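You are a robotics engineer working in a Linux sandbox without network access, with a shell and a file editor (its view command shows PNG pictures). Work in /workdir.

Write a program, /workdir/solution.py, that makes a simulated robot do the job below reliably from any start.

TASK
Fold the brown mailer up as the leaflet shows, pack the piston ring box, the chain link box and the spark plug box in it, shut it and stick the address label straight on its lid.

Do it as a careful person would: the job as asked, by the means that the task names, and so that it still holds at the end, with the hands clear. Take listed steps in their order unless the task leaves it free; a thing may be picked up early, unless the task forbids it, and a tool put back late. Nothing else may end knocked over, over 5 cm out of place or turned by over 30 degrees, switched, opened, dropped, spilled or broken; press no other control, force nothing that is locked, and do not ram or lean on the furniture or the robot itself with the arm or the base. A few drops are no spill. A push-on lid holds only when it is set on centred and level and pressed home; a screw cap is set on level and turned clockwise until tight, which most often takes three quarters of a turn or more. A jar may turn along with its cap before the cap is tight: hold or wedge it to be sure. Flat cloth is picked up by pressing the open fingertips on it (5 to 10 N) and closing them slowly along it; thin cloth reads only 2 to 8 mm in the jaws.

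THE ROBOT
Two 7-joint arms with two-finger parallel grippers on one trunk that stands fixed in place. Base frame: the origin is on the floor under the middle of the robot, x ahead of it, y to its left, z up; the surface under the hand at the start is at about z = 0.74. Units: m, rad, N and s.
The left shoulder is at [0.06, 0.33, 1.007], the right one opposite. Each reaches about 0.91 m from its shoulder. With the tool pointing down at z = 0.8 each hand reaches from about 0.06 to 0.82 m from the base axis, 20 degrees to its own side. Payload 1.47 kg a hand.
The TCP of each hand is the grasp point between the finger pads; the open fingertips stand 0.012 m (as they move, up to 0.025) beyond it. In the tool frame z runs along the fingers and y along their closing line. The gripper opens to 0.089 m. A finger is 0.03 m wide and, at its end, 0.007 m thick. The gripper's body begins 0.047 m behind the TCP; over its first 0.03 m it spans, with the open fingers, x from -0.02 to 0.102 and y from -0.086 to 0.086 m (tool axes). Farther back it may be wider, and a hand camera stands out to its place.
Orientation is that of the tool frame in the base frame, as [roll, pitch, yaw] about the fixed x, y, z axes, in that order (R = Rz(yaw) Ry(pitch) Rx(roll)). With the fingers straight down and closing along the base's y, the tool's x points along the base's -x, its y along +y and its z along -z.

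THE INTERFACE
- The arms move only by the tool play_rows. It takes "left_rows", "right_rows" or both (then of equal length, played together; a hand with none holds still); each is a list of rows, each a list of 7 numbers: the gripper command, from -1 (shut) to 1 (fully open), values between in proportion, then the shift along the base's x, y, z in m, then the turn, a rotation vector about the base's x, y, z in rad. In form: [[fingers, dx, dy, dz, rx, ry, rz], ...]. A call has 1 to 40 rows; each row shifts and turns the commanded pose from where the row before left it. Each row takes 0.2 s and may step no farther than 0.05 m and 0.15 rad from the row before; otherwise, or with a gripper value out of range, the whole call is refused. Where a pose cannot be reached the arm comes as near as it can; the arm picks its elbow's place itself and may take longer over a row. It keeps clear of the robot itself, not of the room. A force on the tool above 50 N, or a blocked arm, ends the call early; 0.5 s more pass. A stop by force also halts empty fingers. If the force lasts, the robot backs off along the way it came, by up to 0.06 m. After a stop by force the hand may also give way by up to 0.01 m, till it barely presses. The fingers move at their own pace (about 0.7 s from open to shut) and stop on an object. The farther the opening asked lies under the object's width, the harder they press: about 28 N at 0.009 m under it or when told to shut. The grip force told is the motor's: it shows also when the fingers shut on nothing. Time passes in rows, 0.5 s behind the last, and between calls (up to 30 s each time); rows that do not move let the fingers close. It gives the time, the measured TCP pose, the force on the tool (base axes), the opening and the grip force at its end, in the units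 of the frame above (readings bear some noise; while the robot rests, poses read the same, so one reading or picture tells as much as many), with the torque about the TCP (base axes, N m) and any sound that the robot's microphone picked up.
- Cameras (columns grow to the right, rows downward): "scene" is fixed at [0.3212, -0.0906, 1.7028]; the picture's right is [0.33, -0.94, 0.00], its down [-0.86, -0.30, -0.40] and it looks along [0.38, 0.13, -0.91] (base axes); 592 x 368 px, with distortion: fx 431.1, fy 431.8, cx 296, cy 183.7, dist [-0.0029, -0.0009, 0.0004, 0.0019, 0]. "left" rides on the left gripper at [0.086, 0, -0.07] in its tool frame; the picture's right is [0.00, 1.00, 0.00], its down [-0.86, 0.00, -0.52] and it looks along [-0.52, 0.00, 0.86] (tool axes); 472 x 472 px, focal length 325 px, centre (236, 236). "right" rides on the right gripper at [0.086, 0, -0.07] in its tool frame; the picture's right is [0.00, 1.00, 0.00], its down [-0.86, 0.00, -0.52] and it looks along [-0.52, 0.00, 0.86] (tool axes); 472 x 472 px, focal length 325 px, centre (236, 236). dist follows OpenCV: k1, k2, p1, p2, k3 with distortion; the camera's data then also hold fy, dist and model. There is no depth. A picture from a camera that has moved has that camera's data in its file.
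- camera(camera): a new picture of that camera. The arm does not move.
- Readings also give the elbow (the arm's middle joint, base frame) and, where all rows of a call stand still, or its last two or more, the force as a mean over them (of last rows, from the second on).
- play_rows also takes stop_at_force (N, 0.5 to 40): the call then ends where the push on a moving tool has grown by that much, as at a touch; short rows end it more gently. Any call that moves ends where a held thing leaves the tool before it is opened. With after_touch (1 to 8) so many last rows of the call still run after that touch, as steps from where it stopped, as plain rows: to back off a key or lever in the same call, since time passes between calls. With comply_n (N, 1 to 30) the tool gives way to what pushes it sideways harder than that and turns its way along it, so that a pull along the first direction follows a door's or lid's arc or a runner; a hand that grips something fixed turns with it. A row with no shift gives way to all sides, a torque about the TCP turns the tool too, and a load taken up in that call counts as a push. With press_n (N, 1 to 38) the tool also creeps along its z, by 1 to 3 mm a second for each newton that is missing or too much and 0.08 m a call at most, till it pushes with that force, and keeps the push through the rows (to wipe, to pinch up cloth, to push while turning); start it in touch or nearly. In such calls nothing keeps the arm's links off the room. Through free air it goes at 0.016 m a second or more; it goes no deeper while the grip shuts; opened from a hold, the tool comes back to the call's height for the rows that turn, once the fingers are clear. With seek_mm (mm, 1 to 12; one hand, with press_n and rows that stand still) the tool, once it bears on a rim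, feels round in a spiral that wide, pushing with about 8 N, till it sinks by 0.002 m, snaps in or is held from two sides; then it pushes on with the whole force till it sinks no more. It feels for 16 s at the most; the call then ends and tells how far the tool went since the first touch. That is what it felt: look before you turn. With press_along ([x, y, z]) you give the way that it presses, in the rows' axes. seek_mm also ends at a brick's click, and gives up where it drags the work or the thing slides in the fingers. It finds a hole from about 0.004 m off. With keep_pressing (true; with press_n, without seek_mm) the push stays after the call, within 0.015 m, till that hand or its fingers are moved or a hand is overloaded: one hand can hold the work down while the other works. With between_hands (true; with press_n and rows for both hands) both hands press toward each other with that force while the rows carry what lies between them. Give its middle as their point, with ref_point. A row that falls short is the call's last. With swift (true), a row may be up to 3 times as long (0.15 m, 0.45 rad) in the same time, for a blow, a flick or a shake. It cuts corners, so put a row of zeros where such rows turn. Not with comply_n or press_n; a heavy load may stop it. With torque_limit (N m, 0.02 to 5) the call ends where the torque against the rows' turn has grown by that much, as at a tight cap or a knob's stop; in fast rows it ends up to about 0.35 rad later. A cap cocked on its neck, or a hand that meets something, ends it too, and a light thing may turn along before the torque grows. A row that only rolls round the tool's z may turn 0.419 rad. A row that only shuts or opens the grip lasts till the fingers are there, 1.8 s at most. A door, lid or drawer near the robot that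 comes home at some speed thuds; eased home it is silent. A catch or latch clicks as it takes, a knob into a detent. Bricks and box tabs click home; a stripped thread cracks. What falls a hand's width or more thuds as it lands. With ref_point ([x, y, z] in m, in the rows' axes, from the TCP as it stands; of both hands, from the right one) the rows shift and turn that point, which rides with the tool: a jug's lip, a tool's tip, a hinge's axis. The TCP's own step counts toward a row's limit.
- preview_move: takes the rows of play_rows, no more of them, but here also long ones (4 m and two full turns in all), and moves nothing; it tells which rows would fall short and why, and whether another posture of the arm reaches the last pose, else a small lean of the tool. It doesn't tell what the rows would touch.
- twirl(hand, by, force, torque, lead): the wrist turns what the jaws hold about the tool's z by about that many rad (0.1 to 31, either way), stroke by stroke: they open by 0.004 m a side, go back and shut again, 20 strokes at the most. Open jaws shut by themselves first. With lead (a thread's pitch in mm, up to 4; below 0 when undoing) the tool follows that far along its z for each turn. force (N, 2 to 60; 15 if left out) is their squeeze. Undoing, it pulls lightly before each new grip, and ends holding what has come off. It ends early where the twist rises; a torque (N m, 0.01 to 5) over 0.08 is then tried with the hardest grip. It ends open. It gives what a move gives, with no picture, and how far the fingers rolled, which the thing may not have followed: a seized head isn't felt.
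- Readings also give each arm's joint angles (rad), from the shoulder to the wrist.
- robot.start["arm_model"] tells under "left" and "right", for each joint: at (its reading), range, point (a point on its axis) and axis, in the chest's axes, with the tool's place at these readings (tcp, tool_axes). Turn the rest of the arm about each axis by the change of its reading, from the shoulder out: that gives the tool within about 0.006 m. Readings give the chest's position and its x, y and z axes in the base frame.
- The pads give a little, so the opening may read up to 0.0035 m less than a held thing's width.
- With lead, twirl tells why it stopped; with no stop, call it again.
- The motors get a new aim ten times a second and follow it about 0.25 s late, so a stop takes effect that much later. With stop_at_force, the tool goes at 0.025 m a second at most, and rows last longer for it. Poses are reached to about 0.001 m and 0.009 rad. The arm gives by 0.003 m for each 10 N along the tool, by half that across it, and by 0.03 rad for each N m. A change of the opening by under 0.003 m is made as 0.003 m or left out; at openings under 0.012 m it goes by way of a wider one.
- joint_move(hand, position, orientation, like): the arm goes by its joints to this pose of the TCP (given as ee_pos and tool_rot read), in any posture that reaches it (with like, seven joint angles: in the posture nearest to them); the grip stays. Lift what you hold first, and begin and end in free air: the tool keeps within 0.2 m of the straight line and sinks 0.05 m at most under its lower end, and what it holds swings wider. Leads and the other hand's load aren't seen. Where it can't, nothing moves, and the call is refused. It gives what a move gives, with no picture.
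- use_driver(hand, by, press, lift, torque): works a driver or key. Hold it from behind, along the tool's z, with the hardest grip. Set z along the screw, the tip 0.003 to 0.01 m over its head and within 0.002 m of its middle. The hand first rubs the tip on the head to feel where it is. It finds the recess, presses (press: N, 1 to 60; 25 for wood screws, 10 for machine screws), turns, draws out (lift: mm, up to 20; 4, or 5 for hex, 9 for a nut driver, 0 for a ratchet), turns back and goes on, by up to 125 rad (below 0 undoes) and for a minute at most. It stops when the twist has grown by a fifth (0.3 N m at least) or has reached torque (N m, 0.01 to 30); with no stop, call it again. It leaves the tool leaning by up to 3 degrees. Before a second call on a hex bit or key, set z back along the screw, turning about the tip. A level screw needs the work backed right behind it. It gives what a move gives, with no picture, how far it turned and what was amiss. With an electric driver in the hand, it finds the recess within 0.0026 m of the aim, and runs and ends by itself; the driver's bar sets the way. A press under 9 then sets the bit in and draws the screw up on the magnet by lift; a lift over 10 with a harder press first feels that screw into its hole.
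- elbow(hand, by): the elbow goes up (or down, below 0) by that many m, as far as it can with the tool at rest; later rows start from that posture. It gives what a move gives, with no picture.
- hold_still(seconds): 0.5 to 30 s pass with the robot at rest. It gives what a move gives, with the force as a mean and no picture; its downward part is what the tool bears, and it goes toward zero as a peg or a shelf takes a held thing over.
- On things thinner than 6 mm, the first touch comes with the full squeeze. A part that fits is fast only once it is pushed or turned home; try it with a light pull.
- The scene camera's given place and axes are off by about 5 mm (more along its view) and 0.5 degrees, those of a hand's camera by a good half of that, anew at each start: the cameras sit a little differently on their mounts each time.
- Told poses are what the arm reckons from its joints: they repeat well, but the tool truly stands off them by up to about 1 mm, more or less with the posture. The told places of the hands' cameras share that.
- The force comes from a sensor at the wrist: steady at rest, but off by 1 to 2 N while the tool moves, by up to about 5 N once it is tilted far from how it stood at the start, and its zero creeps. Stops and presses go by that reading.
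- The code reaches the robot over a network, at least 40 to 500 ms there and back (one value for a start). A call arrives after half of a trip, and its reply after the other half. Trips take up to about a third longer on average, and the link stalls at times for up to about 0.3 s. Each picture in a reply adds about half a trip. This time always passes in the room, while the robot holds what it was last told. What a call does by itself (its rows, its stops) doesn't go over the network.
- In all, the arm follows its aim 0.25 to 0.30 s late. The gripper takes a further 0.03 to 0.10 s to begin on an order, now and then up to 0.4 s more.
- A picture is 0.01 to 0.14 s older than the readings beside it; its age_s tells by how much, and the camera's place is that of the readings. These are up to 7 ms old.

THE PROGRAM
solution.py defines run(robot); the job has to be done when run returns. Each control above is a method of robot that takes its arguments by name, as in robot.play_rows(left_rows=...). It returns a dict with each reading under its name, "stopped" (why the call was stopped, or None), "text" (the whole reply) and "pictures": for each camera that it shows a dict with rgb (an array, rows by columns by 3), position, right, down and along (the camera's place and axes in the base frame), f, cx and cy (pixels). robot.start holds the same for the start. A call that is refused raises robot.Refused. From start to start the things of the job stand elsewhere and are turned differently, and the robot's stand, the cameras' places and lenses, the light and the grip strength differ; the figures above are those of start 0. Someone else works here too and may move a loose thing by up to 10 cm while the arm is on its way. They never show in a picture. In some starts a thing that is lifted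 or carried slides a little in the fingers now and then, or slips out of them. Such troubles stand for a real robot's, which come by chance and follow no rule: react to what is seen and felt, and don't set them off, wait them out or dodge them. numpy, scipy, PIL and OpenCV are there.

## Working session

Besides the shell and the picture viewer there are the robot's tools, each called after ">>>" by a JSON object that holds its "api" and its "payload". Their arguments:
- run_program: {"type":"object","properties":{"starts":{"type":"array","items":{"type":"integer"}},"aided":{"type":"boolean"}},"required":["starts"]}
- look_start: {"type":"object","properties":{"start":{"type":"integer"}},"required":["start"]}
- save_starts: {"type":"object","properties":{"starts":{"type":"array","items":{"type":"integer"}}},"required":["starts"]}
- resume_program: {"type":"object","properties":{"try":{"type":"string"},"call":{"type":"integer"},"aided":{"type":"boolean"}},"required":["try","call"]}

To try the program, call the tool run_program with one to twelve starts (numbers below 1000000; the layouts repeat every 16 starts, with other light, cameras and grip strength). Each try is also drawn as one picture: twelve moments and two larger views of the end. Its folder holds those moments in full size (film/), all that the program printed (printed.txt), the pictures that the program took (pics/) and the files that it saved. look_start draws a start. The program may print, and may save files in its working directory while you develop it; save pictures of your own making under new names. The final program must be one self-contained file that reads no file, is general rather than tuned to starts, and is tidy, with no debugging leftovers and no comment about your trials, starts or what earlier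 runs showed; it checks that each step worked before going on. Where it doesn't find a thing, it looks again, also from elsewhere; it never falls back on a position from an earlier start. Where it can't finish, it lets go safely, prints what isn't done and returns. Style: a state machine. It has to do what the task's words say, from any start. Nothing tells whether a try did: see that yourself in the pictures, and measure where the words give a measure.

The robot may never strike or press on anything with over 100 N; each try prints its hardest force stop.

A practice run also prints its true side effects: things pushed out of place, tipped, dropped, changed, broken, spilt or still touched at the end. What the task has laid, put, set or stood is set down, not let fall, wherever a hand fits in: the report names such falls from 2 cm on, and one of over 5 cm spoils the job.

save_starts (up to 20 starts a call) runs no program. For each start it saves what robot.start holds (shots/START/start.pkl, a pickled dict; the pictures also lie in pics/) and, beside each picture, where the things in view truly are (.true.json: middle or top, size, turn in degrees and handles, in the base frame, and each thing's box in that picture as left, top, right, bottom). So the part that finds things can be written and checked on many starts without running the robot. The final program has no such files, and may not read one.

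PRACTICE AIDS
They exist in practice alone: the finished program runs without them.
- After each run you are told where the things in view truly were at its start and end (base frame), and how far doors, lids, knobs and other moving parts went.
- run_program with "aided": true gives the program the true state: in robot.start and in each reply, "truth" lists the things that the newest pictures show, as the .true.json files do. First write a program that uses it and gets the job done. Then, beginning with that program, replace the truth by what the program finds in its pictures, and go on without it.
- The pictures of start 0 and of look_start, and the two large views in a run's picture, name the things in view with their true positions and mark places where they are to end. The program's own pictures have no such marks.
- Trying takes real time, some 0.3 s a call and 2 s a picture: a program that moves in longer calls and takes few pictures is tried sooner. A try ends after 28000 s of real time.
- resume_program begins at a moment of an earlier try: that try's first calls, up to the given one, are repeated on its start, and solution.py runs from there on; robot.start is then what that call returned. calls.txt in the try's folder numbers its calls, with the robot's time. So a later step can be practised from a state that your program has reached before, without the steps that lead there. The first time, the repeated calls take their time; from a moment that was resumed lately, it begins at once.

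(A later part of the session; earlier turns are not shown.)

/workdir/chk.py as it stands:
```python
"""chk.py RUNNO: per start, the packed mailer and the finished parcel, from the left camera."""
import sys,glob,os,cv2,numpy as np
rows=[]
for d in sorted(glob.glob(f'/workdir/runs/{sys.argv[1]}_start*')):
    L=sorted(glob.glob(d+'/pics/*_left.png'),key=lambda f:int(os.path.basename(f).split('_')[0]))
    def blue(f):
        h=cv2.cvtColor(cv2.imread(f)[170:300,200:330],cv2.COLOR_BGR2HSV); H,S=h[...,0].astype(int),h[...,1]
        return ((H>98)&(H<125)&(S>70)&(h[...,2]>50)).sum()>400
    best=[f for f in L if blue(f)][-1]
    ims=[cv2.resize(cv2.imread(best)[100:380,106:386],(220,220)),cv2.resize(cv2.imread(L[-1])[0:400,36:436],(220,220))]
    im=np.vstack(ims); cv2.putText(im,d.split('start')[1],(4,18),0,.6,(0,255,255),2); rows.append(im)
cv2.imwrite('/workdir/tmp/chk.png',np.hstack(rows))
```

>>> {"api": "run_program", "payload": {"starts": [112,114,115,116,117,119]}}

```text
start 112: the program ran to its end; ended at 1544 s after 663 calls; force stops 0; side effects: none; picture: runs/106_start112/film.png
truly, at the start (base frame, m): brown mailer middle [0.573, 0.088, 0.741], turned -115.0 degrees; piston ring box middle [0.814, 0.246, 0.748], turned -128.0 degrees; brown mailer inside top [0.576, 0.086, 0.743], turned -115.0 degrees; chain link box middle [0.562, 0.331, 0.748], turned 168.0 degrees; spark plug box middle [0.79, 0.338, 0.75], turned 3.0 degrees; address label middle [0.71, -0.266, 0.815], turned -100.0 degrees; brown mailer right inner wall middle [0.492, -0.086, 0.741], turned to 0.0 degrees (shut 90.0, open 0.0); brown mailer right front ear middle [0.45, 0.022, 0.741], turned to -0.0 degrees (shut 90.0, open 0.0); brown mailer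 right wall top middle [0.506, -0.055, 0.741], turned to 0.0 degrees (shut 90.0, open 0.0); brown mailer right outer wall middle [0.521, -0.024, 0.741], turned to -0.0 degrees (shut 90.0, open 0.0); brown mailer left front ear middle [0.543, 0.224, 0.741], turned to -0.0 degrees (shut 90.0, open 0.0); brown mailer front wall middle [0.495, 0.123, 0.741], turned to 0.0 degrees (shut 90.0, open 0.0); new cylinder barrel middle [0.54, 0.478, 0.778], turned -90.0 degrees; brown mailer left outer wall middle [0.624, 0.199, 0.741], turned to -0.0 degrees (shut 90.0, open 0.0); brown mailer left wall top middle [0.639, 0.23, 0.741], turned to 0.0 degrees (shut 90.0, open 0.0); brown mailer right back ear middle [0.602, -0.049, 0.741], turned to 0.0 degrees (shut 90.0, open 0.0)
truly, at the end (base frame, m): brown mailer middle [0.509, -0.008, 0.741], turned -89.0 degrees; address label middle [0.506, -0.029, 0.804], turned -89.0 degrees; brown mailer left wall top middle [0.507, 0.079, 0.805], turned to 77.3 degrees (shut 90.0, open 0.0); brown mailer right wall top middle [0.51, -0.096, 0.805], turned to 76.9 degrees (shut 90.0, open 0.0); brown mailer left lid wing middle [0.509, 0.069, 0.779], turned to 95.8 degrees (shut 90.0, open 0.0); brown mailer left outer wall middle [0.507, 0.082, 0.773], turned to 89.7 degrees (shut 90.0, open 0.0); brown mailer left inner wall middle [0.507, 0.075, 0.775], turned to 101.9 degrees (shut 90.0, open 0.0); brown mailer right lid wing middle [0.511, -0.086, 0.779], turned to 94.2 degrees (shut 90.0, open 0.0); brown mailer right outer wall middle [0.51, -0.099, 0.773], turned to 89.7 degrees (shut 90.0, open 0.0); brown mailer right inner wall middle [0.51, -0.092, 0.775], turned to 102.3 degrees (shut 90.0, open 0.0); brown mailer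 lid middle [0.509, -0.008, 0.802], turned to 91.5 degrees (shut 90.0, open 0.0); brown mailer back wall middle [0.562, -0.008, 0.773], turned to 91.0 degrees (shut 90.0, open 0.0); brown mailer front wall middle [0.454, -0.01, 0.773], turned to 89.4 degrees (shut 90.0, open 0.0); brown mailer tuck flap middle [0.457, -0.009, 0.772], turned to 88.1 degrees (shut 90.0, open 0.0); label feeder middle [0.755, -0.274, 0.777], turned -100.0 degrees; new cylinder barrel middle [0.54, 0.478, 0.778], turned -90.0 degrees
truly, parts that move: brown mailer right inner wall turns from 90 (shut) to 0 (open) degrees: 0 at the start, 0 to 154.6 on the way, 102.3 at the end; brown mailer right front ear turns from 90 (shut) to 0 (open) degrees: -0 at the start, -27.9 to 152.1 on the way, 89.5 at the end; brown mailer right wall top turns from 90 (shut) to 0 (open) degrees: 0 at the start, -1 to 82.7 on the way, 76.9 at the end; brown mailer right outer wall turns from 90 (shut) to 0 (open) degrees: -0 at the start, -0.1 to 90.5 on the way, 89.7 at the end; brown mailer left front ear turns from 90 (shut) to 0 (open) degrees: -0 at the start, -27.9 to 156.2 on the way, 89.5 at the end; brown mailer front wall turns from 90 (shut) to 0 (open) degrees: 0 at the start, -3 to 147.1 on the way, 89.4 at the end; brown mailer left outer wall turns from 90 (shut) to 0 (open) degrees: -0 at the start, -0.1 to 90.5 on the way, 89.7 at the end; brown mailer left wall top turns from 90 (shut) to 0 (open) degrees: 0 at the start, -0.8 to 80.9 on the way, 77.3 at the end
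lock_side: a move was cut short (out of reach)

start 114: the program ran to its end; ended at 1385 s after 636 calls; force stops 2, the hardest at 50 N; side effects: none; picture: runs/106_start114/film.png
truly, at the start (base frame, m): brown mailer middle [0.335, -0.14, 0.741], turned -88.0 degrees; piston ring box middle [0.631, -0.004, 0.748], turned 128.0 degrees; brown mailer inside top [0.339, -0.14, 0.743], turned -88.0 degrees; chain link box middle [0.602, 0.131, 0.748], turned 57.0 degrees; spark plug box middle [0.347, 0.248, 0.75], turned 26.0 degrees; address label middle [0.588, -0.335, 0.815], turned -90.0 degrees; brown mailer left inner wall middle [0.329, 0.051, 0.741], turned to 0.0 degrees (shut 90.0, open 0.0); new cylinder barrel middle [0.34, 0.378, 0.778], turned -90.0 degrees; new cylinder head middle [0.467, 0.378, 0.766], turned -90.0 degrees; brown mailer left wall top middle [0.33, 0.017, 0.741], turned to 0.0 degrees (shut 90.0, open 0.0); brown mailer right back ear middle [0.422, -0.249, 0.741], turned to 0.0 degrees (shut 90.0, open 0.0); brown mailer left back ear middle [0.416, -0.026, 0.741], turned to 0.0 degrees (shut 90.0, open 0.0); brown mailer right outer wall middle [0.338, -0.263, 0.741], turned to -0.0 degrees (shut 90.0, open 0.0); brown mailer right wall top middle [0.339, -0.297, 0.741], turned to 0.0 degrees (shut 90.0, open 0.0); brown mailer left outer wall middle [0.331, -0.018, 0.741], turned to -0.0 degrees (shut 90.0, open 0.0); brown mailer left lid wing middle [0.501, -0.032, 0.741], turned to 0.0 degrees (shut 90.0, open 0.0)
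truly, at the end (base frame, m): brown mailer middle [0.526, -0.008, 0.741], turned -89.0 degrees; address label middle [0.524, -0.029, 0.804], turned -90.0 degrees; brown mailer right wall top middle [0.527, -0.095, 0.805], turned to 81.0 degrees (shut 90.0, open 0.0); brown mailer left wall top middle [0.525, 0.08, 0.805], turned to 80.3 degrees (shut 90.0, open 0.0); brown mailer right lid wing middle [0.528, -0.085, 0.779], turned to 95.9 degrees (shut 90.0, open 0.0); brown mailer left lid wing middle [0.527, 0.07, 0.779], turned to 95.0 degrees (shut 90.0, open 0.0); brown mailer right outer wall middle [0.527, -0.099, 0.773], turned to 89.6 degrees (shut 90.0, open 0.0); brown mailer left outer wall middle [0.525, 0.083, 0.773], turned to 89.6 degrees (shut 90.0, open 0.0); brown mailer right inner wall middle [0.527, -0.092, 0.775], turned to 98.3 degrees (shut 90.0, open 0.0); brown mailer left inner wall middle [0.525, 0.076, 0.775], turned to 99.0 degrees (shut 90.0, open 0.0); brown mailer lid middle [0.527, -0.008, 0.802], turned to 91.5 degrees (shut 90.0, open 0.0); label feeder middle [0.635, -0.335, 0.777], turned -90.0 degrees; brown mailer back wall middle [0.58, -0.007, 0.773], turned to 91.0 degrees (shut 90.0, open 0.0); brown mailer front wall middle [0.472, -0.008, 0.773], turned to 89.3 degrees (shut 90.0, open 0.0); brown mailer tuck flap middle [0.475, -0.008, 0.772], turned to 88.1 degrees (shut 90.0, open 0.0); new cylinder head middle [0.467, 0.378, 0.766], turned -90.0 degrees
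truly, parts that move: brown mailer left inner wall turns from 90 (shut) to 0 (open) degrees: 0 at the start, 0 to 154.6 on the way, 99 at the end; brown mailer left wall top turns from 90 (shut) to 0 (open) degrees: 0 at the start, -0.1 to 84.7 on the way, 80.3 at the end; brown mailer right back ear turns from 90 (shut) to 0 (open) degrees: 0 at the start, -53.5 to 150.1 on the way, 89.5 at the end; brown mailer left back ear turns from 90 (shut) to 0 (open) degrees: 0 at the start, -53.5 to 156.7 on the way, 89.5 at the end; brown mailer right outer wall turns from 90 (shut) to 0 (open) degrees: -0 at the start, -0 to 90.5 on the way, 89.6 at the end; brown mailer right wall top turns from 90 (shut) to 0 (open) degrees: 0 at the start, 0 to 84.8 on the way, 81 at the end; brown mailer left outer wall turns from 90 (shut) to 0 (open) degrees: -0 at the start, -0 to 90.5 on the way, 89.6 at the end; brown mailer left lid wing turns from 90 (shut) to 0 (open) degrees: 0 at the start, -1.4 to 161.4 on the way, 95 at the end

start 115: the program ran to its end; ended at 1477 s after 716 calls; force stops 0; side effects: none; picture: runs/106_start115/film.png
truly, at the start (base frame, m): brown mailer middle [0.561, -0.011, 0.741], turned 15.0 degrees; piston ring box middle [0.674, 0.319, 0.748], turned 99.0 degrees; brown mailer inside top [0.56, -0.007, 0.743], turned 15.0 degrees; chain link box middle [0.487, 0.364, 0.748], turned 101.0 degrees; spark plug box middle [0.594, 0.395, 0.75], turned 179.0 degrees; address label middle [0.636, -0.201, 0.815], turned -124.0 degrees; brown mailer tuck flap middle [0.498, 0.231, 0.741], turned to -0.0 degrees (shut 90.0, open 0.0); brown mailer left front ear middle [0.474, -0.12, 0.741], turned to -0.0 degrees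 (shut 90.0, open 0.0); brown mailer lid middle [0.518, 0.153, 0.741], turned to -0.0 degrees (shut 90.0, open 0.0); brown mailer left lid wing middle [0.419, 0.127, 0.741], turned to 0.0 degrees (shut 90.0, open 0.0); brown mailer left wall top middle [0.409, -0.051, 0.741], turned to -0.0 degrees (shut 90.0, open 0.0); brown mailer left outer wall middle [0.442, -0.042, 0.741], turned to -0.0 degrees (shut 90.0, open 0.0); brown mailer left inner wall middle [0.375, -0.059, 0.741], turned to 0.0 degrees (shut 90.0, open 0.0); new cylinder barrel middle [0.44, 0.528, 0.778], turned -90.0 degrees; brown mailer front wall middle [0.582, -0.093, 0.741], turned to 0.0 degrees (shut 90.0, open 0.0); brown mailer right lid wing middle [0.618, 0.179, 0.741], turned to 0.0 degrees (shut 90.0, open 0.0)
truly, at the end (base frame, m): brown mailer middle [0.525, 0.012, 0.741], turned -90.0 degrees; address label middle [0.523, -0.006, 0.804], turned -90.0 degrees; brown mailer right wall top middle [0.525, -0.076, 0.805], turned to 80.4 degrees (shut 90.0, open 0.0); brown mailer left wall top middle [0.525, 0.099, 0.805], turned to 82.2 degrees (shut 90.0, open 0.0); brown mailer right lid wing middle [0.527, -0.066, 0.779], turned to 94.7 degrees (shut 90.0, open 0.0); brown mailer right outer wall middle [0.525, -0.079, 0.773], turned to 89.6 degrees (shut 90.0, open 0.0); brown mailer right inner wall middle [0.525, -0.072, 0.775], turned to 98.8 degrees (shut 90.0, open 0.0); brown mailer left lid wing middle [0.526, 0.089, 0.779], turned to 95.7 degrees (shut 90.0, open 0.0); brown mailer left outer wall middle [0.525, 0.103, 0.773], turned to 89.6 degrees (shut 90.0, open 0.0); brown mailer left inner wall middle [0.525, 0.095, 0.774], turned to 97.1 degrees (shut 90.0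, open 0.0); brown mailer lid middle [0.525, 0.012, 0.802], turned to 91.5 degrees (shut 90.0, open 0.0); label feeder middle [0.676, -0.227, 0.777], turned -124.0 degrees; brown mailer back wall middle [0.578, 0.012, 0.773], turned to 91.0 degrees (shut 90.0, open 0.0); brown mailer front wall middle [0.471, 0.011, 0.773], turned to 89.3 degrees (shut 90.0, open 0.0); brown mailer tuck flap middle [0.474, 0.011, 0.772], turned to 88.1 degrees (shut 90.0, open 0.0); new cylinder barrel middle [0.44, 0.528, 0.778], turned -90.0 degrees
truly, parts that move: brown mailer tuck flap turns from 90 (shut) to 0 (open) degrees: -0 at the start, -0 to 106.8 on the way, 88.1 at the end; brown mailer left front ear turns from 90 (shut) to 0 (open) degrees: -0 at the start, -38.6 to 153 on the way, 89.5 at the end; brown mailer lid turns from 90 (shut) to 0 (open) degrees: -0 at the start, -66.6 to 91.5 on the way, 91.5 at the end; brown mailer left lid wing turns from 90 (shut) to 0 (open) degrees: 0 at the start, -1.5 to 162 on the way, 95.7 at the end; brown mailer left wall top turns from 90 (shut) to 0 (open) degrees: -0 at the start, -0.4 to 84.9 on the way, 82.2 at the end; brown mailer left outer wall turns from 90 (shut) to 0 (open) degrees: -0 at the start, -0.1 to 90.5 on the way, 89.6 at the end; brown mailer left inner wall turns from 90 (shut) to 0 (open) degrees: 0 at the start, 0 to 154.6 on the way, 97.1 at the end; brown mailer front wall turns from 90 (shut) to 0 (open) degrees: 0 at the start, -1.6 to 149.5 on the way, 89.3 at the end
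pack: a box has slipped out of the jaws

start 116: the program ran to its end; ended at 1543 s after 619 calls; force stops 0; side effects: none; picture: runs/106_start116/film.png
truly, at the start (base frame, m): brown mailer middle [0.493, 0.032, 0.741], turned -105.0 degrees; piston ring box middle [0.447, 0.277, 0.748], turned 59.0 degrees; brown mailer inside top [0.496, 0.031, 0.743], turned -105.0 degrees; chain link box middle [0.565, 0.304, 0.748], turned -15.0 degrees; spark plug box middle [0.659, 0.267, 0.75], turned -49.0 degrees; address label middle [0.555, -0.32, 0.815], turned -98.0 degrees; brown mailer right outer wall middle [0.462, -0.086, 0.741], turned to -0.0 degrees (shut 90.0, open 0.0); brown mailer right wall top middle [0.453, -0.12, 0.741], turned to 0.0 degrees (shut 90.0, open 0.0); brown mailer right inner wall middle [0.444, -0.153, 0.741], turned to 0.0 degrees (shut 90.0, open 0.0); brown mailer right front ear middle [0.383, -0.054, 0.741], turned to -0.0 degrees (shut 90.0, open 0.0); brown mailer right back ear middle [0.546, -0.096, 0.741], turned to 0.0 degrees (shut 90.0, open 0.0); brown mailer front wall middle [0.41, 0.054, 0.741], turned to 0.0 degrees (shut 90.0, open 0.0); brown mailer back wall middle [0.575, 0.011, 0.741], turned to -0.0 degrees (shut 90.0, open 0.0); brown mailer right lid wing middle [0.631, -0.11, 0.741], turned to 0.0 degrees (shut 90.0, open 0.0); brown mailer lid middle [0.657, -0.01, 0.741], turned to -0.0 degrees (shut 90.0, open 0.0); label feeder middle [0.603, -0.327, 0.777], turned -98.0 degrees
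truly, at the end (base frame, m): brown mailer middle [0.526, 0.04, 0.741], turned -90.0 degrees; address label middle [0.522, 0.022, 0.804], turned -91.0 degrees; brown mailer left wall top middle [0.525, 0.128, 0.805], turned to 76.4 degrees (shut 90.0, open 0.0); brown mailer right wall top middle [0.526, -0.048, 0.805], turned to 77.5 degrees (shut 90.0, open 0.0); brown mailer left lid wing middle [0.527, 0.118, 0.779], turned to 94.5 degrees (shut 90.0, open 0.0); brown mailer right lid wing middle [0.527, -0.038, 0.779], turned to 94.2 degrees (shut 90.0, open 0.0); brown mailer left outer wall middle [0.525, 0.131, 0.773], turned to 89.7 degrees (shut 90.0, open 0.0); brown mailer right outer wall middle [0.526, -0.051, 0.773], turned to 89.7 degrees (shut 90.0, open 0.0); brown mailer left inner wall middle [0.525, 0.124, 0.775], turned to 102.8 degrees (shut 90.0, open 0.0); brown mailer right inner wall middle [0.526, -0.044, 0.775], turned to 101.7 degrees (shut 90.0, open 0.0); brown mailer lid middle [0.526, 0.04, 0.802], turned to 91.5 degrees (shut 90.0, open 0.0); brown mailer back wall middle [0.579, 0.04, 0.773], turned to 91.0 degrees (shut 90.0, open 0.0); brown mailer front wall middle [0.471, 0.04, 0.773], turned to 89.4 degrees (shut 90.0, open 0.0); brown mailer tuck flap middle [0.474, 0.04, 0.772], turned to 88.1 degrees (shut 90.0, open 0.0); label feeder middle [0.603, -0.327, 0.777], turned -98.0 degrees; new cylinder barrel middle [0.44, 0.478, 0.778], turned -90.0 degrees
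truly, parts that move: brown mailer right outer wall turns from 90 (shut) to 0 (open) degrees: -0 at the start, -0.1 to 90.5 on the way, 89.7 at the end; brown mailer right wall top turns from 90 (shut) to 0 (open) degrees: 0 at the start, -0.9 to 82.4 on the way, 77.5 at the end; brown mailer right inner wall turns from 90 (shut) to 0 (open) degrees: 0 at the start, 0 to 154.6 on the way, 101.7 at the end; brown mailer right front ear turns from 90 (shut) to 0 (open) degrees: -0 at the start, -27.9 to 152.9 on the way, 89.5 at the end; brown mailer right back ear turns from 90 (shut) to 0 (open) degrees: 0 at the start, -54.5 to 149.4 on the way, 89.5 at the end; brown mailer front wall turns from 90 (shut) to 0 (open) degrees: 0 at the start, 0 to 147.1 on the way, 89.4 at the end; brown mailer back wall turns from 90 (shut) to 0 (open) degrees: -0 at the start, -0 to 153.9 on the way, 91 at the end; brown mailer right lid wing turns from 90 (shut) to 0 (open) degrees: 0 at the start, -0.7 to 159 on the way, 94.2 at the end

start 117: the program ran to its end; ended at 1489 s after 664 calls; force stops 0; side effects: none; picture: runs/106_start117/film.png
truly, at the start (base frame, m): brown mailer middle [0.454, -0.033, 0.741], turned -110.0 degrees; piston ring box middle [0.74, 0.177, 0.748], turned -54.0 degrees; brown mailer inside top [0.458, -0.034, 0.743], turned -110.0 degrees; chain link box middle [0.598, 0.235, 0.748], turned -109.0 degrees; spark plug box middle [0.447, 0.219, 0.75], turned -153.0 degrees; address label middle [0.577, -0.332, 0.815], turned -113.0 degrees; brown mailer left front ear middle [0.413, 0.1, 0.741], turned to -0.0 degrees (shut 90.0, open 0.0); brown mailer left inner wall middle [0.519, 0.147, 0.741], turned to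 0.0 degrees (shut 90.0, open 0.0); brown mailer left wall top middle [0.507, 0.115, 0.741], turned to 0.0 degrees (shut 90.0, open 0.0); brown mailer left outer wall middle [0.496, 0.082, 0.741], turned to -0.0 degrees (shut 90.0, open 0.0); brown mailer front wall middle [0.374, -0.004, 0.741], turned to 0.0 degrees (shut 90.0, open 0.0); new cylinder barrel middle [0.44, 0.428, 0.778], turned -90.0 degrees; brown mailer left back ear middle [0.571, 0.043, 0.741], turned to 0.0 degrees (shut 90.0, open 0.0); brown mailer right wall top middle [0.401, -0.181, 0.741], turned to 0.0 degrees (shut 90.0, open 0.0); brown mailer right inner wall middle [0.39, -0.213, 0.741], turned to 0.0 degrees (shut 90.0, open 0.0); brown mailer right back ear middle [0.496, -0.166, 0.741], turned to 0.0 degrees (shut 90.0, open 0.0)
truly, at the end (base frame, m): brown mailer middle [0.525, 0.031, 0.741], turned -90.0 degrees; address label middle [0.526, 0.012, 0.804], turned -91.0 degrees; brown mailer right wall top middle [0.525, -0.056, 0.805], turned to 79.6 degrees (shut 90.0, open 0.0); brown mailer left wall top middle [0.525, 0.119, 0.805], turned to 84.2 degrees (shut 90.0, open 0.0); brown mailer right lid wing middle [0.526, -0.046, 0.779], turned to 95.5 degrees (shut 90.0, open 0.0); brown mailer left lid wing middle [0.527, 0.109, 0.779], turned to 93.3 degrees (shut 90.0, open 0.0); brown mailer right outer wall middle [0.525, -0.06, 0.773], turned to 89.6 degrees (shut 90.0, open 0.0); brown mailer left outer wall middle [0.525, 0.122, 0.773], turned to 89.6 degrees (shut 90.0, open 0.0); brown mailer right inner wall middle [0.525, -0.053, 0.775], turned to 99.6 degrees (shut 90.0, open 0.0); brown mailer left inner wall middle [0.525, 0.115, 0.774], turned to 95.1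 degrees (shut 90.0, open 0.0); brown mailer lid middle [0.526, 0.031, 0.802], turned to 91.5 degrees (shut 90.0, open 0.0); brown mailer back wall middle [0.579, 0.031, 0.773], turned to 91.0 degrees (shut 90.0, open 0.0); brown mailer front wall middle [0.471, 0.031, 0.773], turned to 89.4 degrees (shut 90.0, open 0.0); brown mailer tuck flap middle [0.474, 0.031, 0.772], turned to 88.1 degrees (shut 90.0, open 0.0); label feeder middle [0.621, -0.351, 0.777], turned -113.0 degrees; new cylinder barrel middle [0.44, 0.428, 0.778], turned -90.0 degrees
truly, parts that move: brown mailer left front ear turns from 90 (shut) to 0 (open) degrees: -0 at the start, -33.2 to 153.8 on the way, 89.5 at the end; brown mailer left inner wall turns from 90 (shut) to 0 (open) degrees: 0 at the start, 0 to 154.6 on the way, 95.1 at the end; brown mailer left wall top turns from 90 (shut) to 0 (open) degrees: 0 at the start, -0.1 to 86.4 on the way, 84.2 at the end; brown mailer left outer wall turns from 90 (shut) to 0 (open) degrees: -0 at the start, -0.1 to 90.5 on the way, 89.6 at the end; brown mailer front wall turns from 90 (shut) to 0 (open) degrees: 0 at the start, 0 to 148.3 on the way, 89.4 at the end; brown mailer left back ear turns from 90 (shut) to 0 (open) degrees: 0 at the start, -58.7 to 152.6 on the way, 89.5 at the end; brown mailer right wall top turns from 90 (shut) to 0 (open) degrees: 0 at the start, -0.8 to 83.5 on the way, 79.6 at the end; brown mailer right inner wall turns from 90 (shut) to 0 (open) degrees: 0 at the start, 0 to 154.7 on the way, 99.6 at the end
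pack: a box has slipped out of the jaws

start 119: the program ran to its end; ended at 1295 s after 618 calls; force stops 0; side effects: none; picture: runs/106_start119/film.png
truly, at the start (base frame, m): brown mailer middle [0.565, 0.049, 0.741], turned -79.0 degrees; piston ring box middle [0.747, 0.393, 0.748], turned 114.0 degrees; brown mailer inside top [0.569, 0.05, 0.743], turned -79.0 degrees; chain link box middle [0.714, 0.302, 0.748], turned -113.0 degrees; spark plug box middle [0.537, 0.347, 0.75], turned -12.0 degrees; address label middle [0.692, -0.225, 0.815], turned -80.0 degrees; brown mailer right front ear middle [0.505, -0.077, 0.741], turned to -0.0 degrees (shut 90.0, open 0.0); brown mailer front wall middle [0.482, 0.032, 0.741], turned to 0.0 degrees (shut 90.0, open 0.0); brown mailer right outer wall middle [0.59, -0.071, 0.741], turned to -0.0 degrees (shut 90.0, open 0.0); brown mailer right wall top middle [0.596, -0.105, 0.741], turned to 0.0 degrees (shut 90.0, open 0.0); brown mailer right inner wall middle [0.603, -0.139, 0.741], turned to 0.0 degrees (shut 90.0, open 0.0); brown mailer left front ear middle [0.461, 0.141, 0.741], turned to -0.0 degrees (shut 90.0, open 0.0); brown mailer left inner wall middle [0.527, 0.237, 0.741], turned to 0.0 degrees (shut 90.0, open 0.0); brown mailer right back ear middle [0.67, -0.043, 0.741], turned to 0.0 degrees (shut 90.0, open 0.0); brown mailer left wall top middle [0.534, 0.203, 0.741], turned to 0.0 degrees (shut 90.0, open 0.0); brown mailer back wall middle [0.649, 0.066, 0.741], turned to -0.0 degrees (shut 90.0, open 0.0)
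truly, at the end (base frame, m): brown mailer middle [0.525, -0.003, 0.741], turned -90.0 degrees; address label middle [0.523, -0.023, 0.804], turned -91.0 degrees; brown mailer right wall top middle [0.525, -0.091, 0.805], turned to 80.9 degrees (shut 90.0, open 0.0); brown mailer left wall top middle [0.525, 0.084, 0.805], turned to 82.4 degrees (shut 90.0, open 0.0); brown mailer right lid wing middle [0.526, -0.081, 0.779], turned to 95.9 degrees (shut 90.0, open 0.0); brown mailer right outer wall middle [0.525, -0.094, 0.773], turned to 89.6 degrees (shut 90.0, open 0.0); brown mailer left lid wing middle [0.526, 0.074, 0.779], turned to 94.7 degrees (shut 90.0, open 0.0); brown mailer right inner wall middle [0.525, -0.087, 0.775], turned to 98.4 degrees (shut 90.0, open 0.0); brown mailer left outer wall middle [0.525, 0.088, 0.773], turned to 89.6 degrees (shut 90.0, open 0.0); brown mailer left inner wall middle [0.525, 0.08, 0.774], turned to 96.9 degrees (shut 90.0, open 0.0); brown mailer lid middle [0.525, -0.003, 0.802], turned to 91.5 degrees (shut 90.0, open 0.0); brown mailer back wall middle [0.578, -0.004, 0.773], turned to 91.0 degrees (shut 90.0, open 0.0); brown mailer front wall middle [0.471, -0.003, 0.773], turned to 89.3 degrees (shut 90.0, open 0.0); brown mailer tuck flap middle [0.474, -0.003, 0.772], turned to 88.1 degrees (shut 90.0, open 0.0); label feeder middle [0.738, -0.216, 0.777], turned -81.0 degrees
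truly, parts that move: brown mailer right front ear turns from 90 (shut) to 0 (open) degrees: -0 at the start, -35.1 to 152.3 on the way, 89.5 at the end; brown mailer front wall turns from 90 (shut) to 0 (open) degrees: 0 at the start, -1.8 to 148.7 on the way, 89.3 at the end; brown mailer right outer wall turns from 90 (shut) to 0 (open) degrees: -0 at the start, -0 to 90.5 on the way, 89.6 at the end; brown mailer right wall top turns from 90 (shut) to 0 (open) degrees: 0 at the start, 0 to 84.9 on the way, 80.9 at the end; brown mailer right inner wall turns from 90 (shut) to 0 (open) degrees: 0 at the start, -0.1 to 154.6 on the way, 98.4 at the end; brown mailer left front ear turns from 90 (shut) to 0 (open) degrees: -0 at the start, -35.1 to 152.5 on the way, 89.5 at the end; brown mailer left inner wall turns from 90 (shut) to 0 (open) degrees: 0 at the start, -0.1 to 154.5 on the way, 96.9 at the end; brown mailer right back ear turns from 90 (shut) to 0 (open) degrees: 0 at the start, -58.7 to 151 on the way, 89.5 at the end
```

```bash
cd /workdir && python3 chk.py 106 && for s in 112 114 115 117; do echo == $s; cat runs/106_start$s/printed.txt; done; grep -n -i "force\b.*limit\|passed\|reach" runs/106_start114/calls.txt | head; grep -n -i "reach" runs/106_start112/calls.txt | head; head -3 runs/106_start114/calls.txt
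```

```text
== 112
lock_side: a move was cut short (out of reach)
== 114
== 115
pack: a box has slipped out of the jaws
== 117
pack: a box has slipped out of the jaws
1 8.3 s play_rows
2 8.4 s camera
3 13.8 s play_rows
```

View /workdir/tmp/chk.png

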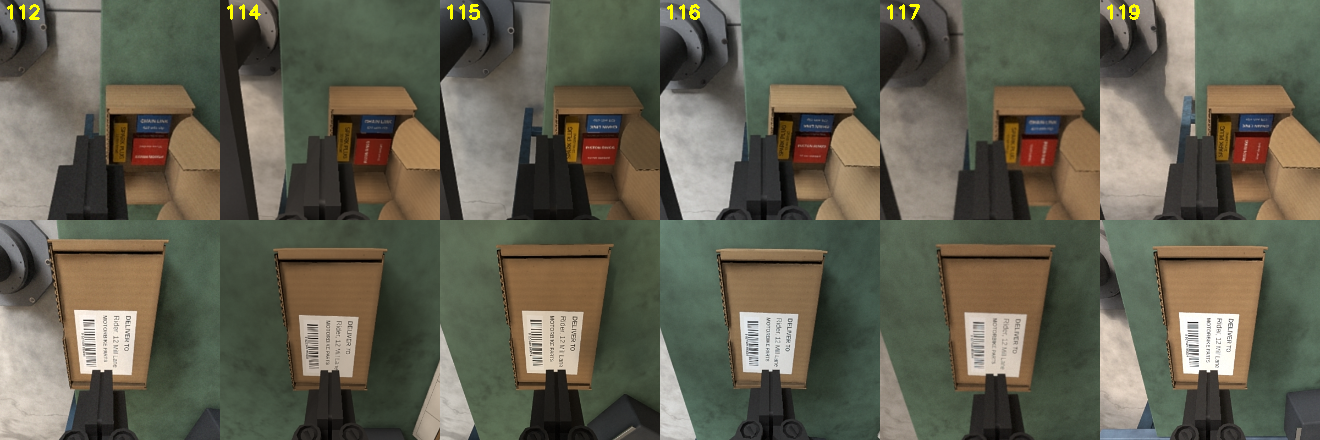

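```bash
cd /workdir && ls runs/106_start112 runs/106_start114 | head -30; awk '{print}' runs/106_start112/calls.txt | grep -v "play_rows$\|camera$" | head -40; echo; grep -v "play_rows$\|camera$" runs/106_start114/calls.txt | head -40; cat dev.sh; cat t.sh; cat src/z_dev.py | head -120
```

```text
runs/106_start112:
calls.txt
film
film.png
pics
printed.txt
solution.py

runs/106_start114:
calls.txt
film
film.png
pics
printed.txt
solution.py
33 93.0 s joint_move
34 97.0 s joint_move
92 212.8 s hold_still
146 330.9 s hold_still
148 336.7 s hold_still
150 342.5 s hold_still
178 415.9 s hold_still
183 436.4 s hold_still
208 508.5 s hold_still
228 549.3 s hold_still
253 609.2 s joint_move
293 697.6 s joint_move
309 739.0 s hold_still
314 760.1 s hold_still
339 831.0 s hold_still
358 869.7 s hold_still
389 947.5 s joint_move
457 1104.0 s joint_move
493 1181.7 s joint_move
511 1226.2 s hold_still
536 1286.8 s hold_still
583 1397.7 s hold_still
586 1407.1 s joint_move
622 1476.1 s joint_move

70 164.6 s joint_move
125 260.4 s hold_still
179 365.2 s hold_still
181 370.7 s hold_still
183 376.1 s hold_still
209 439.2 s hold_still
214 458.9 s hold_still
222 486.1 s joint_move
240 527.4 s hold_still
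260 563.8 s hold_still
291 635.2 s joint_move
306 672.3 s hold_still
311 693.4 s hold_still
319 720.1 s joint_move
337 761.3 s hold_still
357 797.8 s hold_still
433 966.3 s joint_move
474 1056.0 s hold_still
499 1111.0 s hold_still
546 1216.5 s hold_still
549 1227.7 s joint_move
564 1269.4 s joint_move
595 1324.8 s joint_move
#!/bin/bash
# dev.sh "stopstate,stopstate" ck files...
cd /workdir; cat src/[a-y]_*.py src/z_dev.py > solution.py
python3 - "$@" <<'P'
import sys,os
open('solution.py','a').write(f"MAXTR={os.environ.get('MAXTR',0)}\nOVERRIDE={os.environ.get('OV','')!r}\nSTOP={sys.argv[1].split(',')!r}\nCK={[open(f).read() for f in sys.argv[2:]]!r}\n")
P
python3 -c "import ast;ast.parse(open('solution.py').read())" && (python3 -m pyflakes solution.py 2>/dev/null | head)
#!/bin/bash
# t.sh RUN FROM TO : trace lines between two call numbers
d=$(ls -d /workdir/runs/$1 /workdir/runs/$1* 2>/dev/null | head -1)
awk -v a=${2:-0} -v b=${3:-9999} '$1+0>0{n=$1+0} n>=a&&n<=b' $d/trace.txt | sed -E 's/ t[0-9]+ / /; s/-0\b([^.])/0\1/g; s/\|g0\.[0-9]\]/]/g; s/ +$//; s/[a-z_]+:[0-9]+\/([a-z_]+):[0-9]+/\1/; s/stopped in //; s/ L\[-17[456] (9|1[012]) 2(49|50|51)\|[^]]*\]//; s/ R\[17[456] (9|1[012]) 2(49|50|51)\|[^]]*\]//' | cut -c1-${W:-170}

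import pickle, base64, sys, zlib, traceback, time
np.set_printoptions(precision=1,suppress=True,linewidth=200)
TR=open('trace.txt','w'); T={}; NC=[0]; LAST={}
def tplace(t): return np.r_[from_base(t['centre'])[:2],wrap(t['yaw']+90)]
SH={'front wall':'front','back wall':'back','lid':'lid','tuck flap':'tuck'}
for s_,n_ in NAME.items():
    for a_,b_ in(('front ear','front ear'),('back ear','back ear'),('lid wing','wing'),('outer wall','outer'),('wall top','rim'),('inner wall','inner')): SH[n_+' '+a_]=(b_,s_)
def sh(k): return k[:2].upper() if isinstance(k,str) else 'LR'[k[1]>0]+k[0][:2]
def tfolds(): return {SH[k[13:]]:t['now'] for k,t in T.items() if k[13:] in SH and 'now' in t}
def f0(v): return ' '.join(f'{x:.0f}' for x in v)
def f1(v): return ' '.join(f'{x:.1f}' for x in v)
def tr(*a): print(*a,file=TR,flush=True)
class Spy:
    def __init__(s,robot): s.r=robot; s.start=robot.start; s.Refused=robot.Refused; s.note(robot.start)
    def note(s,r):
        for t in r.get('truth') or []: T[t['name']]=t
    def __getattr__(s,k):
        def f(**kw):
            NC[0]+=1; r=getattr(s.r,k)(**kw); s.note(r); return r
        return f
def where():
    fs=[f for f in traceback.extract_stack()[:-2] if f.name not in('call','play','go','by','run','<module>','_run_code','run_path','_run_module_as_main','_run_module_code','look2','push','<listcomp>')]
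    return '/'.join(f'{f.name[:9]}:{f.lineno}' for f in fs[-2:])
_call=Arms.call
def call2(s,c,**kw):
    st=_call(s,c,**kw); H=lambda h:f"{'LR'[h>0]}[{f0(s.measured(h)[:3])}|{f0(s.force(h))}|g{s.opening(h):.1f}{'/%.0f'%s.reading(h,'finger_force') if 1<s.opening(h) and s.reading(h,'finger_force')>2 else ''}]"
    m=tplace(T['brown mailer']) if 'brown mailer' in T else s.frame; d=np.r_[to_local(s.frame,m[:2]),m[2]-s.frame[2],T.get('brown mailer',{}).get('tilt',0)]
    tr(NC[0],f"t{s.reply['t']:.0f}",where(),H(LEFT),H(RIGHT),'M',f0(d),*[f'{sh(k)}={a:.0f}' for k,a in sorted(tfolds().items(),key=lambda e:sh(e[0])) if abs(a-LAST.get(k,0))>1.5 and not LAST.update({k:a})],st[:60],*re.findall(r'heard.*|[^\n]*out of reach[^\n]*',s.reply['text']),c if c=='joint_move' else '',('J '+f1(s.reading(RIGHT,'joint angles'))) if 'label' in where() or c=='joint_move' else '')
    return st
Arms.call=call2
_pin=Arms.pulled_in
def pin2(s,h,p):
    q=_pin(s,h,p)
    if norm(q-np.array(p,float))>1.5: tr('  PULL',h,f0(p),f'by {norm(q-np.array(p,float)):.0f}')
    return q
Arms.pulled_in=pin2
_tick=Job.is_inside
def tick2(s,name):
    colour,size=BOXES[name]; floor=to_world(s.place,grid(np.arange(-78,79,2),np.arange(-48,49,2),size[2]).reshape(-1,3)); vs=[s.view(h) for h in SIDES]
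    tr('  TICK',name,*[f'{c}:'+f1([v.share(floor,c)*4*len(floor)/z[0]/z[1] for v in vs]) for c,z in BOXES.values()]); return _tick(s,name)
Job.is_inside=tick2
_look=Job.look
def look2(s,*h,**kw):
    t0=time.process_time()
    try: return _look(s,*h,**kw)
    finally:
        tf=tfolds(); tr('  LOOK',h,'err',f1(s.place-tplace(T['brown mailer'])) if T else '',*[f"{sh(k)}={a:.0f}/{tf.get(k,np.nan):.0f}" for k,a in s.folds.items() if k not in s.fixed],f'cpu{time.process_time()-t0:.1f}')
Job.look=look2
_und=Job.undisturbed
def und2(s):
    r=_und(s); tr('  UNDIST',r); return r
Job.undisturbed=und2
KEYS=('cameras','place','goal','label','ground','folds','fixed','boxes','loose','clicks_before','done','side','holder','carried')
def dump(j,state):
    d={k:getattr(j,k) for k in KEYS}; d['cameras']={k:vars(c) for k,c in j.cameras.items()}; d['ground']=j.ground and {'edge':j.ground.edge,'distance':np.round(j.ground.distance).astype(np.int16)}
    d['arms']={k:v for k,v in vars(j.arms).items() if k not in('robot','reply')}; d['state']=state; d['n']=NC[0]; d['t']=j.arms.reply['t']; d['p']=j.arms.reply['left_ee_pos']+j.arms.reply['right_ee_pos']; d['T']=T
    open(f'ck_{NC[0]:04d}_{state}.b64','wb').write(base64.b64encode(zlib.compress(pickle.dumps(d))))
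def restore(j,st):
    ds=[pickle.loads(zlib.decompress(base64.b64decode(b))) for b in CK]; d=min(ds,key=lambda d:abs(d['t']-st['t'])+1000*abs(np.array(d['p'])-np.r_[st['left_ee_pos'],st['right_ee_pos']]).sum())
    for k in KEYS: setattr(j,k,d.get(k,getattr(j,k)))
    for k,v in d['cameras'].items(): j.cameras[k]=Camera(); vars(j.cameras[k]).update(v)
    j.ground=Ground.__new__(Ground); vars(j.ground).update(d['ground']); vars(j.arms).update(d['arms']); NC[0]=d['n']; T.update({**d['T'],**T}); return d['state']
_see=Job.see
def see2(s,hand,kind,*a):
    p=_see(s,hand,kind,*a); n={'white':'address label',**{c:n for n,(c,_) in BOXES.items()}}[kind]
    tr('  SEE',n,'None' if p is None else f1(p),'err',f1(np.r_[(p-tplace(T[n]))[:2],wrap(p[2]-tplace(T[n])[2],90)]) if p is not None and n in T else '')
    return p
Job.see=see2
_fit=fit
def fit(views,build,guess,spread,kind,*a):
    r=_fit(views,build,guess,spread,kind,*a)
    if kind=='white': tr('  FIT',f1(r[0]),'unsure',f1(r[1]),f'met {r[2]:.2f}')
    return r
def drop_at(xs):
    _sd=Job.set_down; xs=list(xs)
    def sd(j,pose):
        s=j.arms
        if xs and traceback.extract_stack()[-2].name=='pack':
            x=xs.pop(0)
            if x is not None: s.go(LEFT,[*x[:2],pose[2]+38,0,0,-90+x[2]],still=1); s.grip(LEFT,s.gap[LEFT]+17); s.grip(LEFT,s.gap[LEFT]-17)
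        return _sd(j,pose)
    Job.set_down=sd
def abort_at(fn,nth):
    _c=Arms.call; n=[0]
    def call(s,c,**k):
        r=_c(s,c,**k)
        if any(f.name==fn for f in traceback.extract_stack()):
            n[0]+=1
            if n[0]==nth: [s.sync(h) for h in SIDES]; raise Trouble('dev abort')
        return r
    Arms.call=call
def which(d): return min(d.items(),key=lambda e:abs(e[0]-T['brown mailer']['centre'][0]))[1]
def run(robot):
    global JOB
    robot=Spy(robot); JOB=j=Job(robot); state=restore(j,robot.start) if robot.start['t']>1 else 'survey'; log=[]
    if OVERRIDE: exec(OVERRIDE,globals(),{'j':j}); state=getattr(j,'forced',state)
    visits=Counter(); troubles=0
    while state and state not in STOP and visits[state]<10 and troubles<=MAXTR:
        visits[state]+=1; tr('STATE',state,NC[0],j.side)
        try: new=getattr(j,state)()
        except Trouble as e: log.append(f'{state}@{NC[0]}:{str(e)[:60]}'); tr('TROUBLE',e); new='recover'; troubles+=1
        if state in('survey','clear_table') and j.ground: tr('goal',j.goal,'edge',j.ground.edge,f1(j.arms.table.values()),*[f0(p) for p in j.boxes.values()])
        state=new; dump(j,state)
    tr('END',state,NC[0])
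    print(*log[-6:],'END',state,NC[0],sep='; ')
```

```bash
cd /workdir && MAXTR=3 ./dev.sh pack && tail -4 solution.py | cut -c1-100
```

```text
MAXTR=3
OVERRIDE=''
STOP=['pack']
CK=[]
```

>>> {"api": "run_program", "payload": {"starts": [112,114], "aided": true}}

```text
start 112: the program ran to its end; ended at 915 s after 378 calls; force stops 0; side effects: none; picture: runs/107_start112/film.png
truly, at the start (base frame, m): brown mailer middle [0.573, 0.088, 0.741], turned -115.0 degrees; piston ring box middle [0.814, 0.246, 0.748], turned -128.0 degrees; brown mailer inside top [0.576, 0.086, 0.743], turned -115.0 degrees; chain link box middle [0.562, 0.331, 0.748], turned 168.0 degrees; spark plug box middle [0.79, 0.338, 0.75], turned 3.0 degrees; address label middle [0.71, -0.266, 0.815], turned -100.0 degrees; brown mailer right inner wall middle [0.492, -0.086, 0.741], turned to 0.0 degrees (shut 90.0, open 0.0); brown mailer right front ear middle [0.45, 0.022, 0.741], turned to -0.0 degrees (shut 90.0, open 0.0); brown mailer right wall top middle [0.506, -0.055, 0.741], turned to 0.0 degrees (shut 90.0, open 0.0); brown mailer right outer wall middle [0.521, -0.024, 0.741], turned to -0.0 degrees (shut 90.0, open 0.0); brown mailer left front ear middle [0.543, 0.224, 0.741], turned to -0.0 degrees (shut 90.0, open 0.0); brown mailer front wall middle [0.495, 0.123, 0.741], turned to 0.0 degrees (shut 90.0, open 0.0); new cylinder barrel middle [0.54, 0.478, 0.778], turned -90.0 degrees; brown mailer left outer wall middle [0.624, 0.199, 0.741], turned to -0.0 degrees (shut 90.0, open 0.0); brown mailer left wall top middle [0.639, 0.23, 0.741], turned to 0.0 degrees (shut 90.0, open 0.0); brown mailer right back ear middle [0.602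, -0.049, 0.741], turned to 0.0 degrees (shut 90.0, open 0.0)
truly, at the end (base frame, m): brown mailer middle [0.523, 0.001, 0.741], turned -90.0 degrees; piston ring box middle [0.814, 0.246, 0.748], turned -128.0 degrees; brown mailer inside top [0.527, 0.001, 0.743], turned -90.0 degrees; chain link box middle [0.562, 0.331, 0.748], turned 168.0 degrees; spark plug box middle [0.79, 0.338, 0.75], turned 3.0 degrees; address label middle [0.71, -0.266, 0.815], turned -100.0 degrees; brown mailer right lid wing middle [0.605, -0.102, 0.848], turned to -1.0 degrees (shut 90.0, open 0.0); brown mailer left lid wing middle [0.606, 0.103, 0.848], turned to -1.2 degrees (shut 90.0, open 0.0); brown mailer left wall top middle [0.523, 0.089, 0.805], turned to 79.5 degrees (shut 90.0, open 0.0); brown mailer right wall top middle [0.522, -0.087, 0.805], turned to 76.3 degrees (shut 90.0, open 0.0); brown mailer tuck flap middle [0.65, 0.0, 0.915], turned to 0.5 degrees (shut 90.0, open 0.0); brown mailer lid middle [0.605, 0.0, 0.848], turned to -34.7 degrees (shut 90.0, open 0.0); brown mailer left outer wall middle [0.523, 0.092, 0.773], turned to 89.7 degrees (shut 90.0, open 0.0); brown mailer right outer wall middle [0.522, -0.09, 0.773], turned to 89.7 degrees (shut 90.0, open 0.0); brown mailer left inner wall middle [0.523, 0.085, 0.775], turned to 99.7 degrees (shut 90.0, open 0.0); brown mailer right inner wall middle [0.522, -0.083, 0.775], turned to 102.9 degrees (shut 90.0, open 0.0)
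truly, parts that move: brown mailer right inner wall turns from 90 (shut) to 0 (open) degrees: 0 at the start, 0 to 154.5 on the way, 102.9 at the end; brown mailer right front ear turns from 90 (shut) to 0 (open) degrees: -0 at the start, -27.9 to 151.8 on the way, 89.5 at the end; brown mailer right wall top turns from 90 (shut) to 0 (open) degrees: 0 at the start, 0 to 80.9 on the way, 76.3 at the end; brown mailer right outer wall turns from 90 (shut) to 0 (open) degrees: -0 at the start, -0.1 to 90.5 on the way, 89.7 at the end; brown mailer left front ear turns from 90 (shut) to 0 (open) degrees: -0 at the start, -27.9 to 154.3 on the way, 89.5 at the end; brown mailer front wall turns from 90 (shut) to 0 (open) degrees: 0 at the start, -3.7 to 147.1 on the way, 89.9 at the end; brown mailer left outer wall turns from 90 (shut) to 0 (open) degrees: -0 at the start, -0.1 to 90.5 on the way, 89.7 at the end; brown mailer left wall top turns from 90 (shut) to 0 (open) degrees: 0 at the start, -0.3 to 81.1 on the way, 79.5 at the end
END; pack; 378

start 114: the program ran to its end; ended at 876 s after 388 calls; force stops 0; side effects: none; picture: runs/107_start114/film.png
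truly, at the start (base frame, m): brown mailer middle [0.335, -0.14, 0.741], turned -88.0 degrees; piston ring box middle [0.631, -0.004, 0.748], turned 128.0 degrees; brown mailer inside top [0.339, -0.14, 0.743], turned -88.0 degrees; chain link box middle [0.602, 0.131, 0.748], turned 57.0 degrees; spark plug box middle [0.347, 0.248, 0.75], turned 26.0 degrees; address label middle [0.588, -0.335, 0.815], turned -90.0 degrees; brown mailer left inner wall middle [0.329, 0.051, 0.741], turned to 0.0 degrees (shut 90.0, open 0.0); new cylinder barrel middle [0.34, 0.378, 0.778], turned -90.0 degrees; new cylinder head middle [0.467, 0.378, 0.766], turned -90.0 degrees; brown mailer left wall top middle [0.33, 0.017, 0.741], turned to 0.0 degrees (shut 90.0, open 0.0); brown mailer right back ear middle [0.422, -0.249, 0.741], turned to 0.0 degrees (shut 90.0, open 0.0); brown mailer left back ear middle [0.416, -0.026, 0.741], turned to 0.0 degrees (shut 90.0, open 0.0); brown mailer right outer wall middle [0.338, -0.263, 0.741], turned to -0.0 degrees (shut 90.0, open 0.0); brown mailer right wall top middle [0.339, -0.297, 0.741], turned to 0.0 degrees (shut 90.0, open 0.0); brown mailer left outer wall middle [0.331, -0.018, 0.741], turned to -0.0 degrees (shut 90.0, open 0.0); brown mailer left lid wing middle [0.501, -0.032, 0.741], turned to 0.0 degrees (shut 90.0, open 0.0)
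truly, at the end (base frame, m): brown mailer middle [0.384, -0.009, 0.741], turned -89.0 degrees; piston ring box middle [0.615, 0.24, 0.748], turned 136.0 degrees; brown mailer inside top [0.388, -0.009, 0.743], turned -89.0 degrees; chain link box middle [0.625, 0.15, 0.748], turned 180.0 degrees; spark plug box middle [0.325, 0.249, 0.75], turned 45.0 degrees; address label middle [0.588, -0.335, 0.815], turned -90.0 degrees; brown mailer left lid wing middle [0.466, 0.095, 0.848], turned to -1.3 degrees (shut 90.0, open 0.0); brown mailer right lid wing middle [0.469, -0.111, 0.848], turned to -0.4 degrees (shut 90.0, open 0.0); brown mailer left wall top middle [0.383, 0.078, 0.805], turned to 82.6 degrees (shut 90.0, open 0.0); brown mailer right wall top middle [0.386, -0.097, 0.805], turned to 84.4 degrees (shut 90.0, open 0.0); brown mailer tuck flap middle [0.513, -0.007, 0.914], turned to 0.5 degrees (shut 90.0, open 0.0); brown mailer lid middle [0.467, -0.008, 0.848], turned to -35.1 degrees (shut 90.0, open 0.0); brown mailer left outer wall middle [0.383, 0.082, 0.773], turned to 89.6 degrees (shut 90.0, open 0.0); brown mailer right outer wall middle [0.386, -0.1, 0.773], turned to 89.6 degrees (shut 90.0, open 0.0); brown mailer right inner wall middle [0.386, -0.093, 0.774], turned to 94.9 degrees (shut 90.0, open 0.0); brown mailer right back ear middle [0.415, -0.097, 0.771], turned to 89.5 degrees (shut 90.0, open 0.0)
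truly, parts that move: brown mailer left inner wall turns from 90 (shut) to 0 (open) degrees: 0 at the start, 0 to 154.6 on the way, 96.7 at the end; brown mailer left wall top turns from 90 (shut) to 0 (open) degrees: 0 at the start, -0.2 to 85.2 on the way, 82.6 at the end; brown mailer right back ear turns from 90 (shut) to 0 (open) degrees: 0 at the start, -59.6 to 149.5 on the way, 89.5 at the end; brown mailer left back ear turns from 90 (shut) to 0 (open) degrees: 0 at the start, -59.6 to 153.7 on the way, 89.5 at the end; brown mailer right outer wall turns from 90 (shut) to 0 (open) degrees: -0 at the start, -0 to 90.5 on the way, 89.6 at the end; brown mailer right wall top turns from 90 (shut) to 0 (open) degrees: 0 at the start, 0 to 87 on the way, 84.4 at the end; brown mailer left outer wall turns from 90 (shut) to 0 (open) degrees: -0 at the start, -0 to 90.5 on the way, 89.6 at the end; brown mailer left lid wing turns from 90 (shut) to 0 (open) degrees: 0 at the start, -1.5 to 8.8 on the way, -1.3 at the end
END; pack; 388
```

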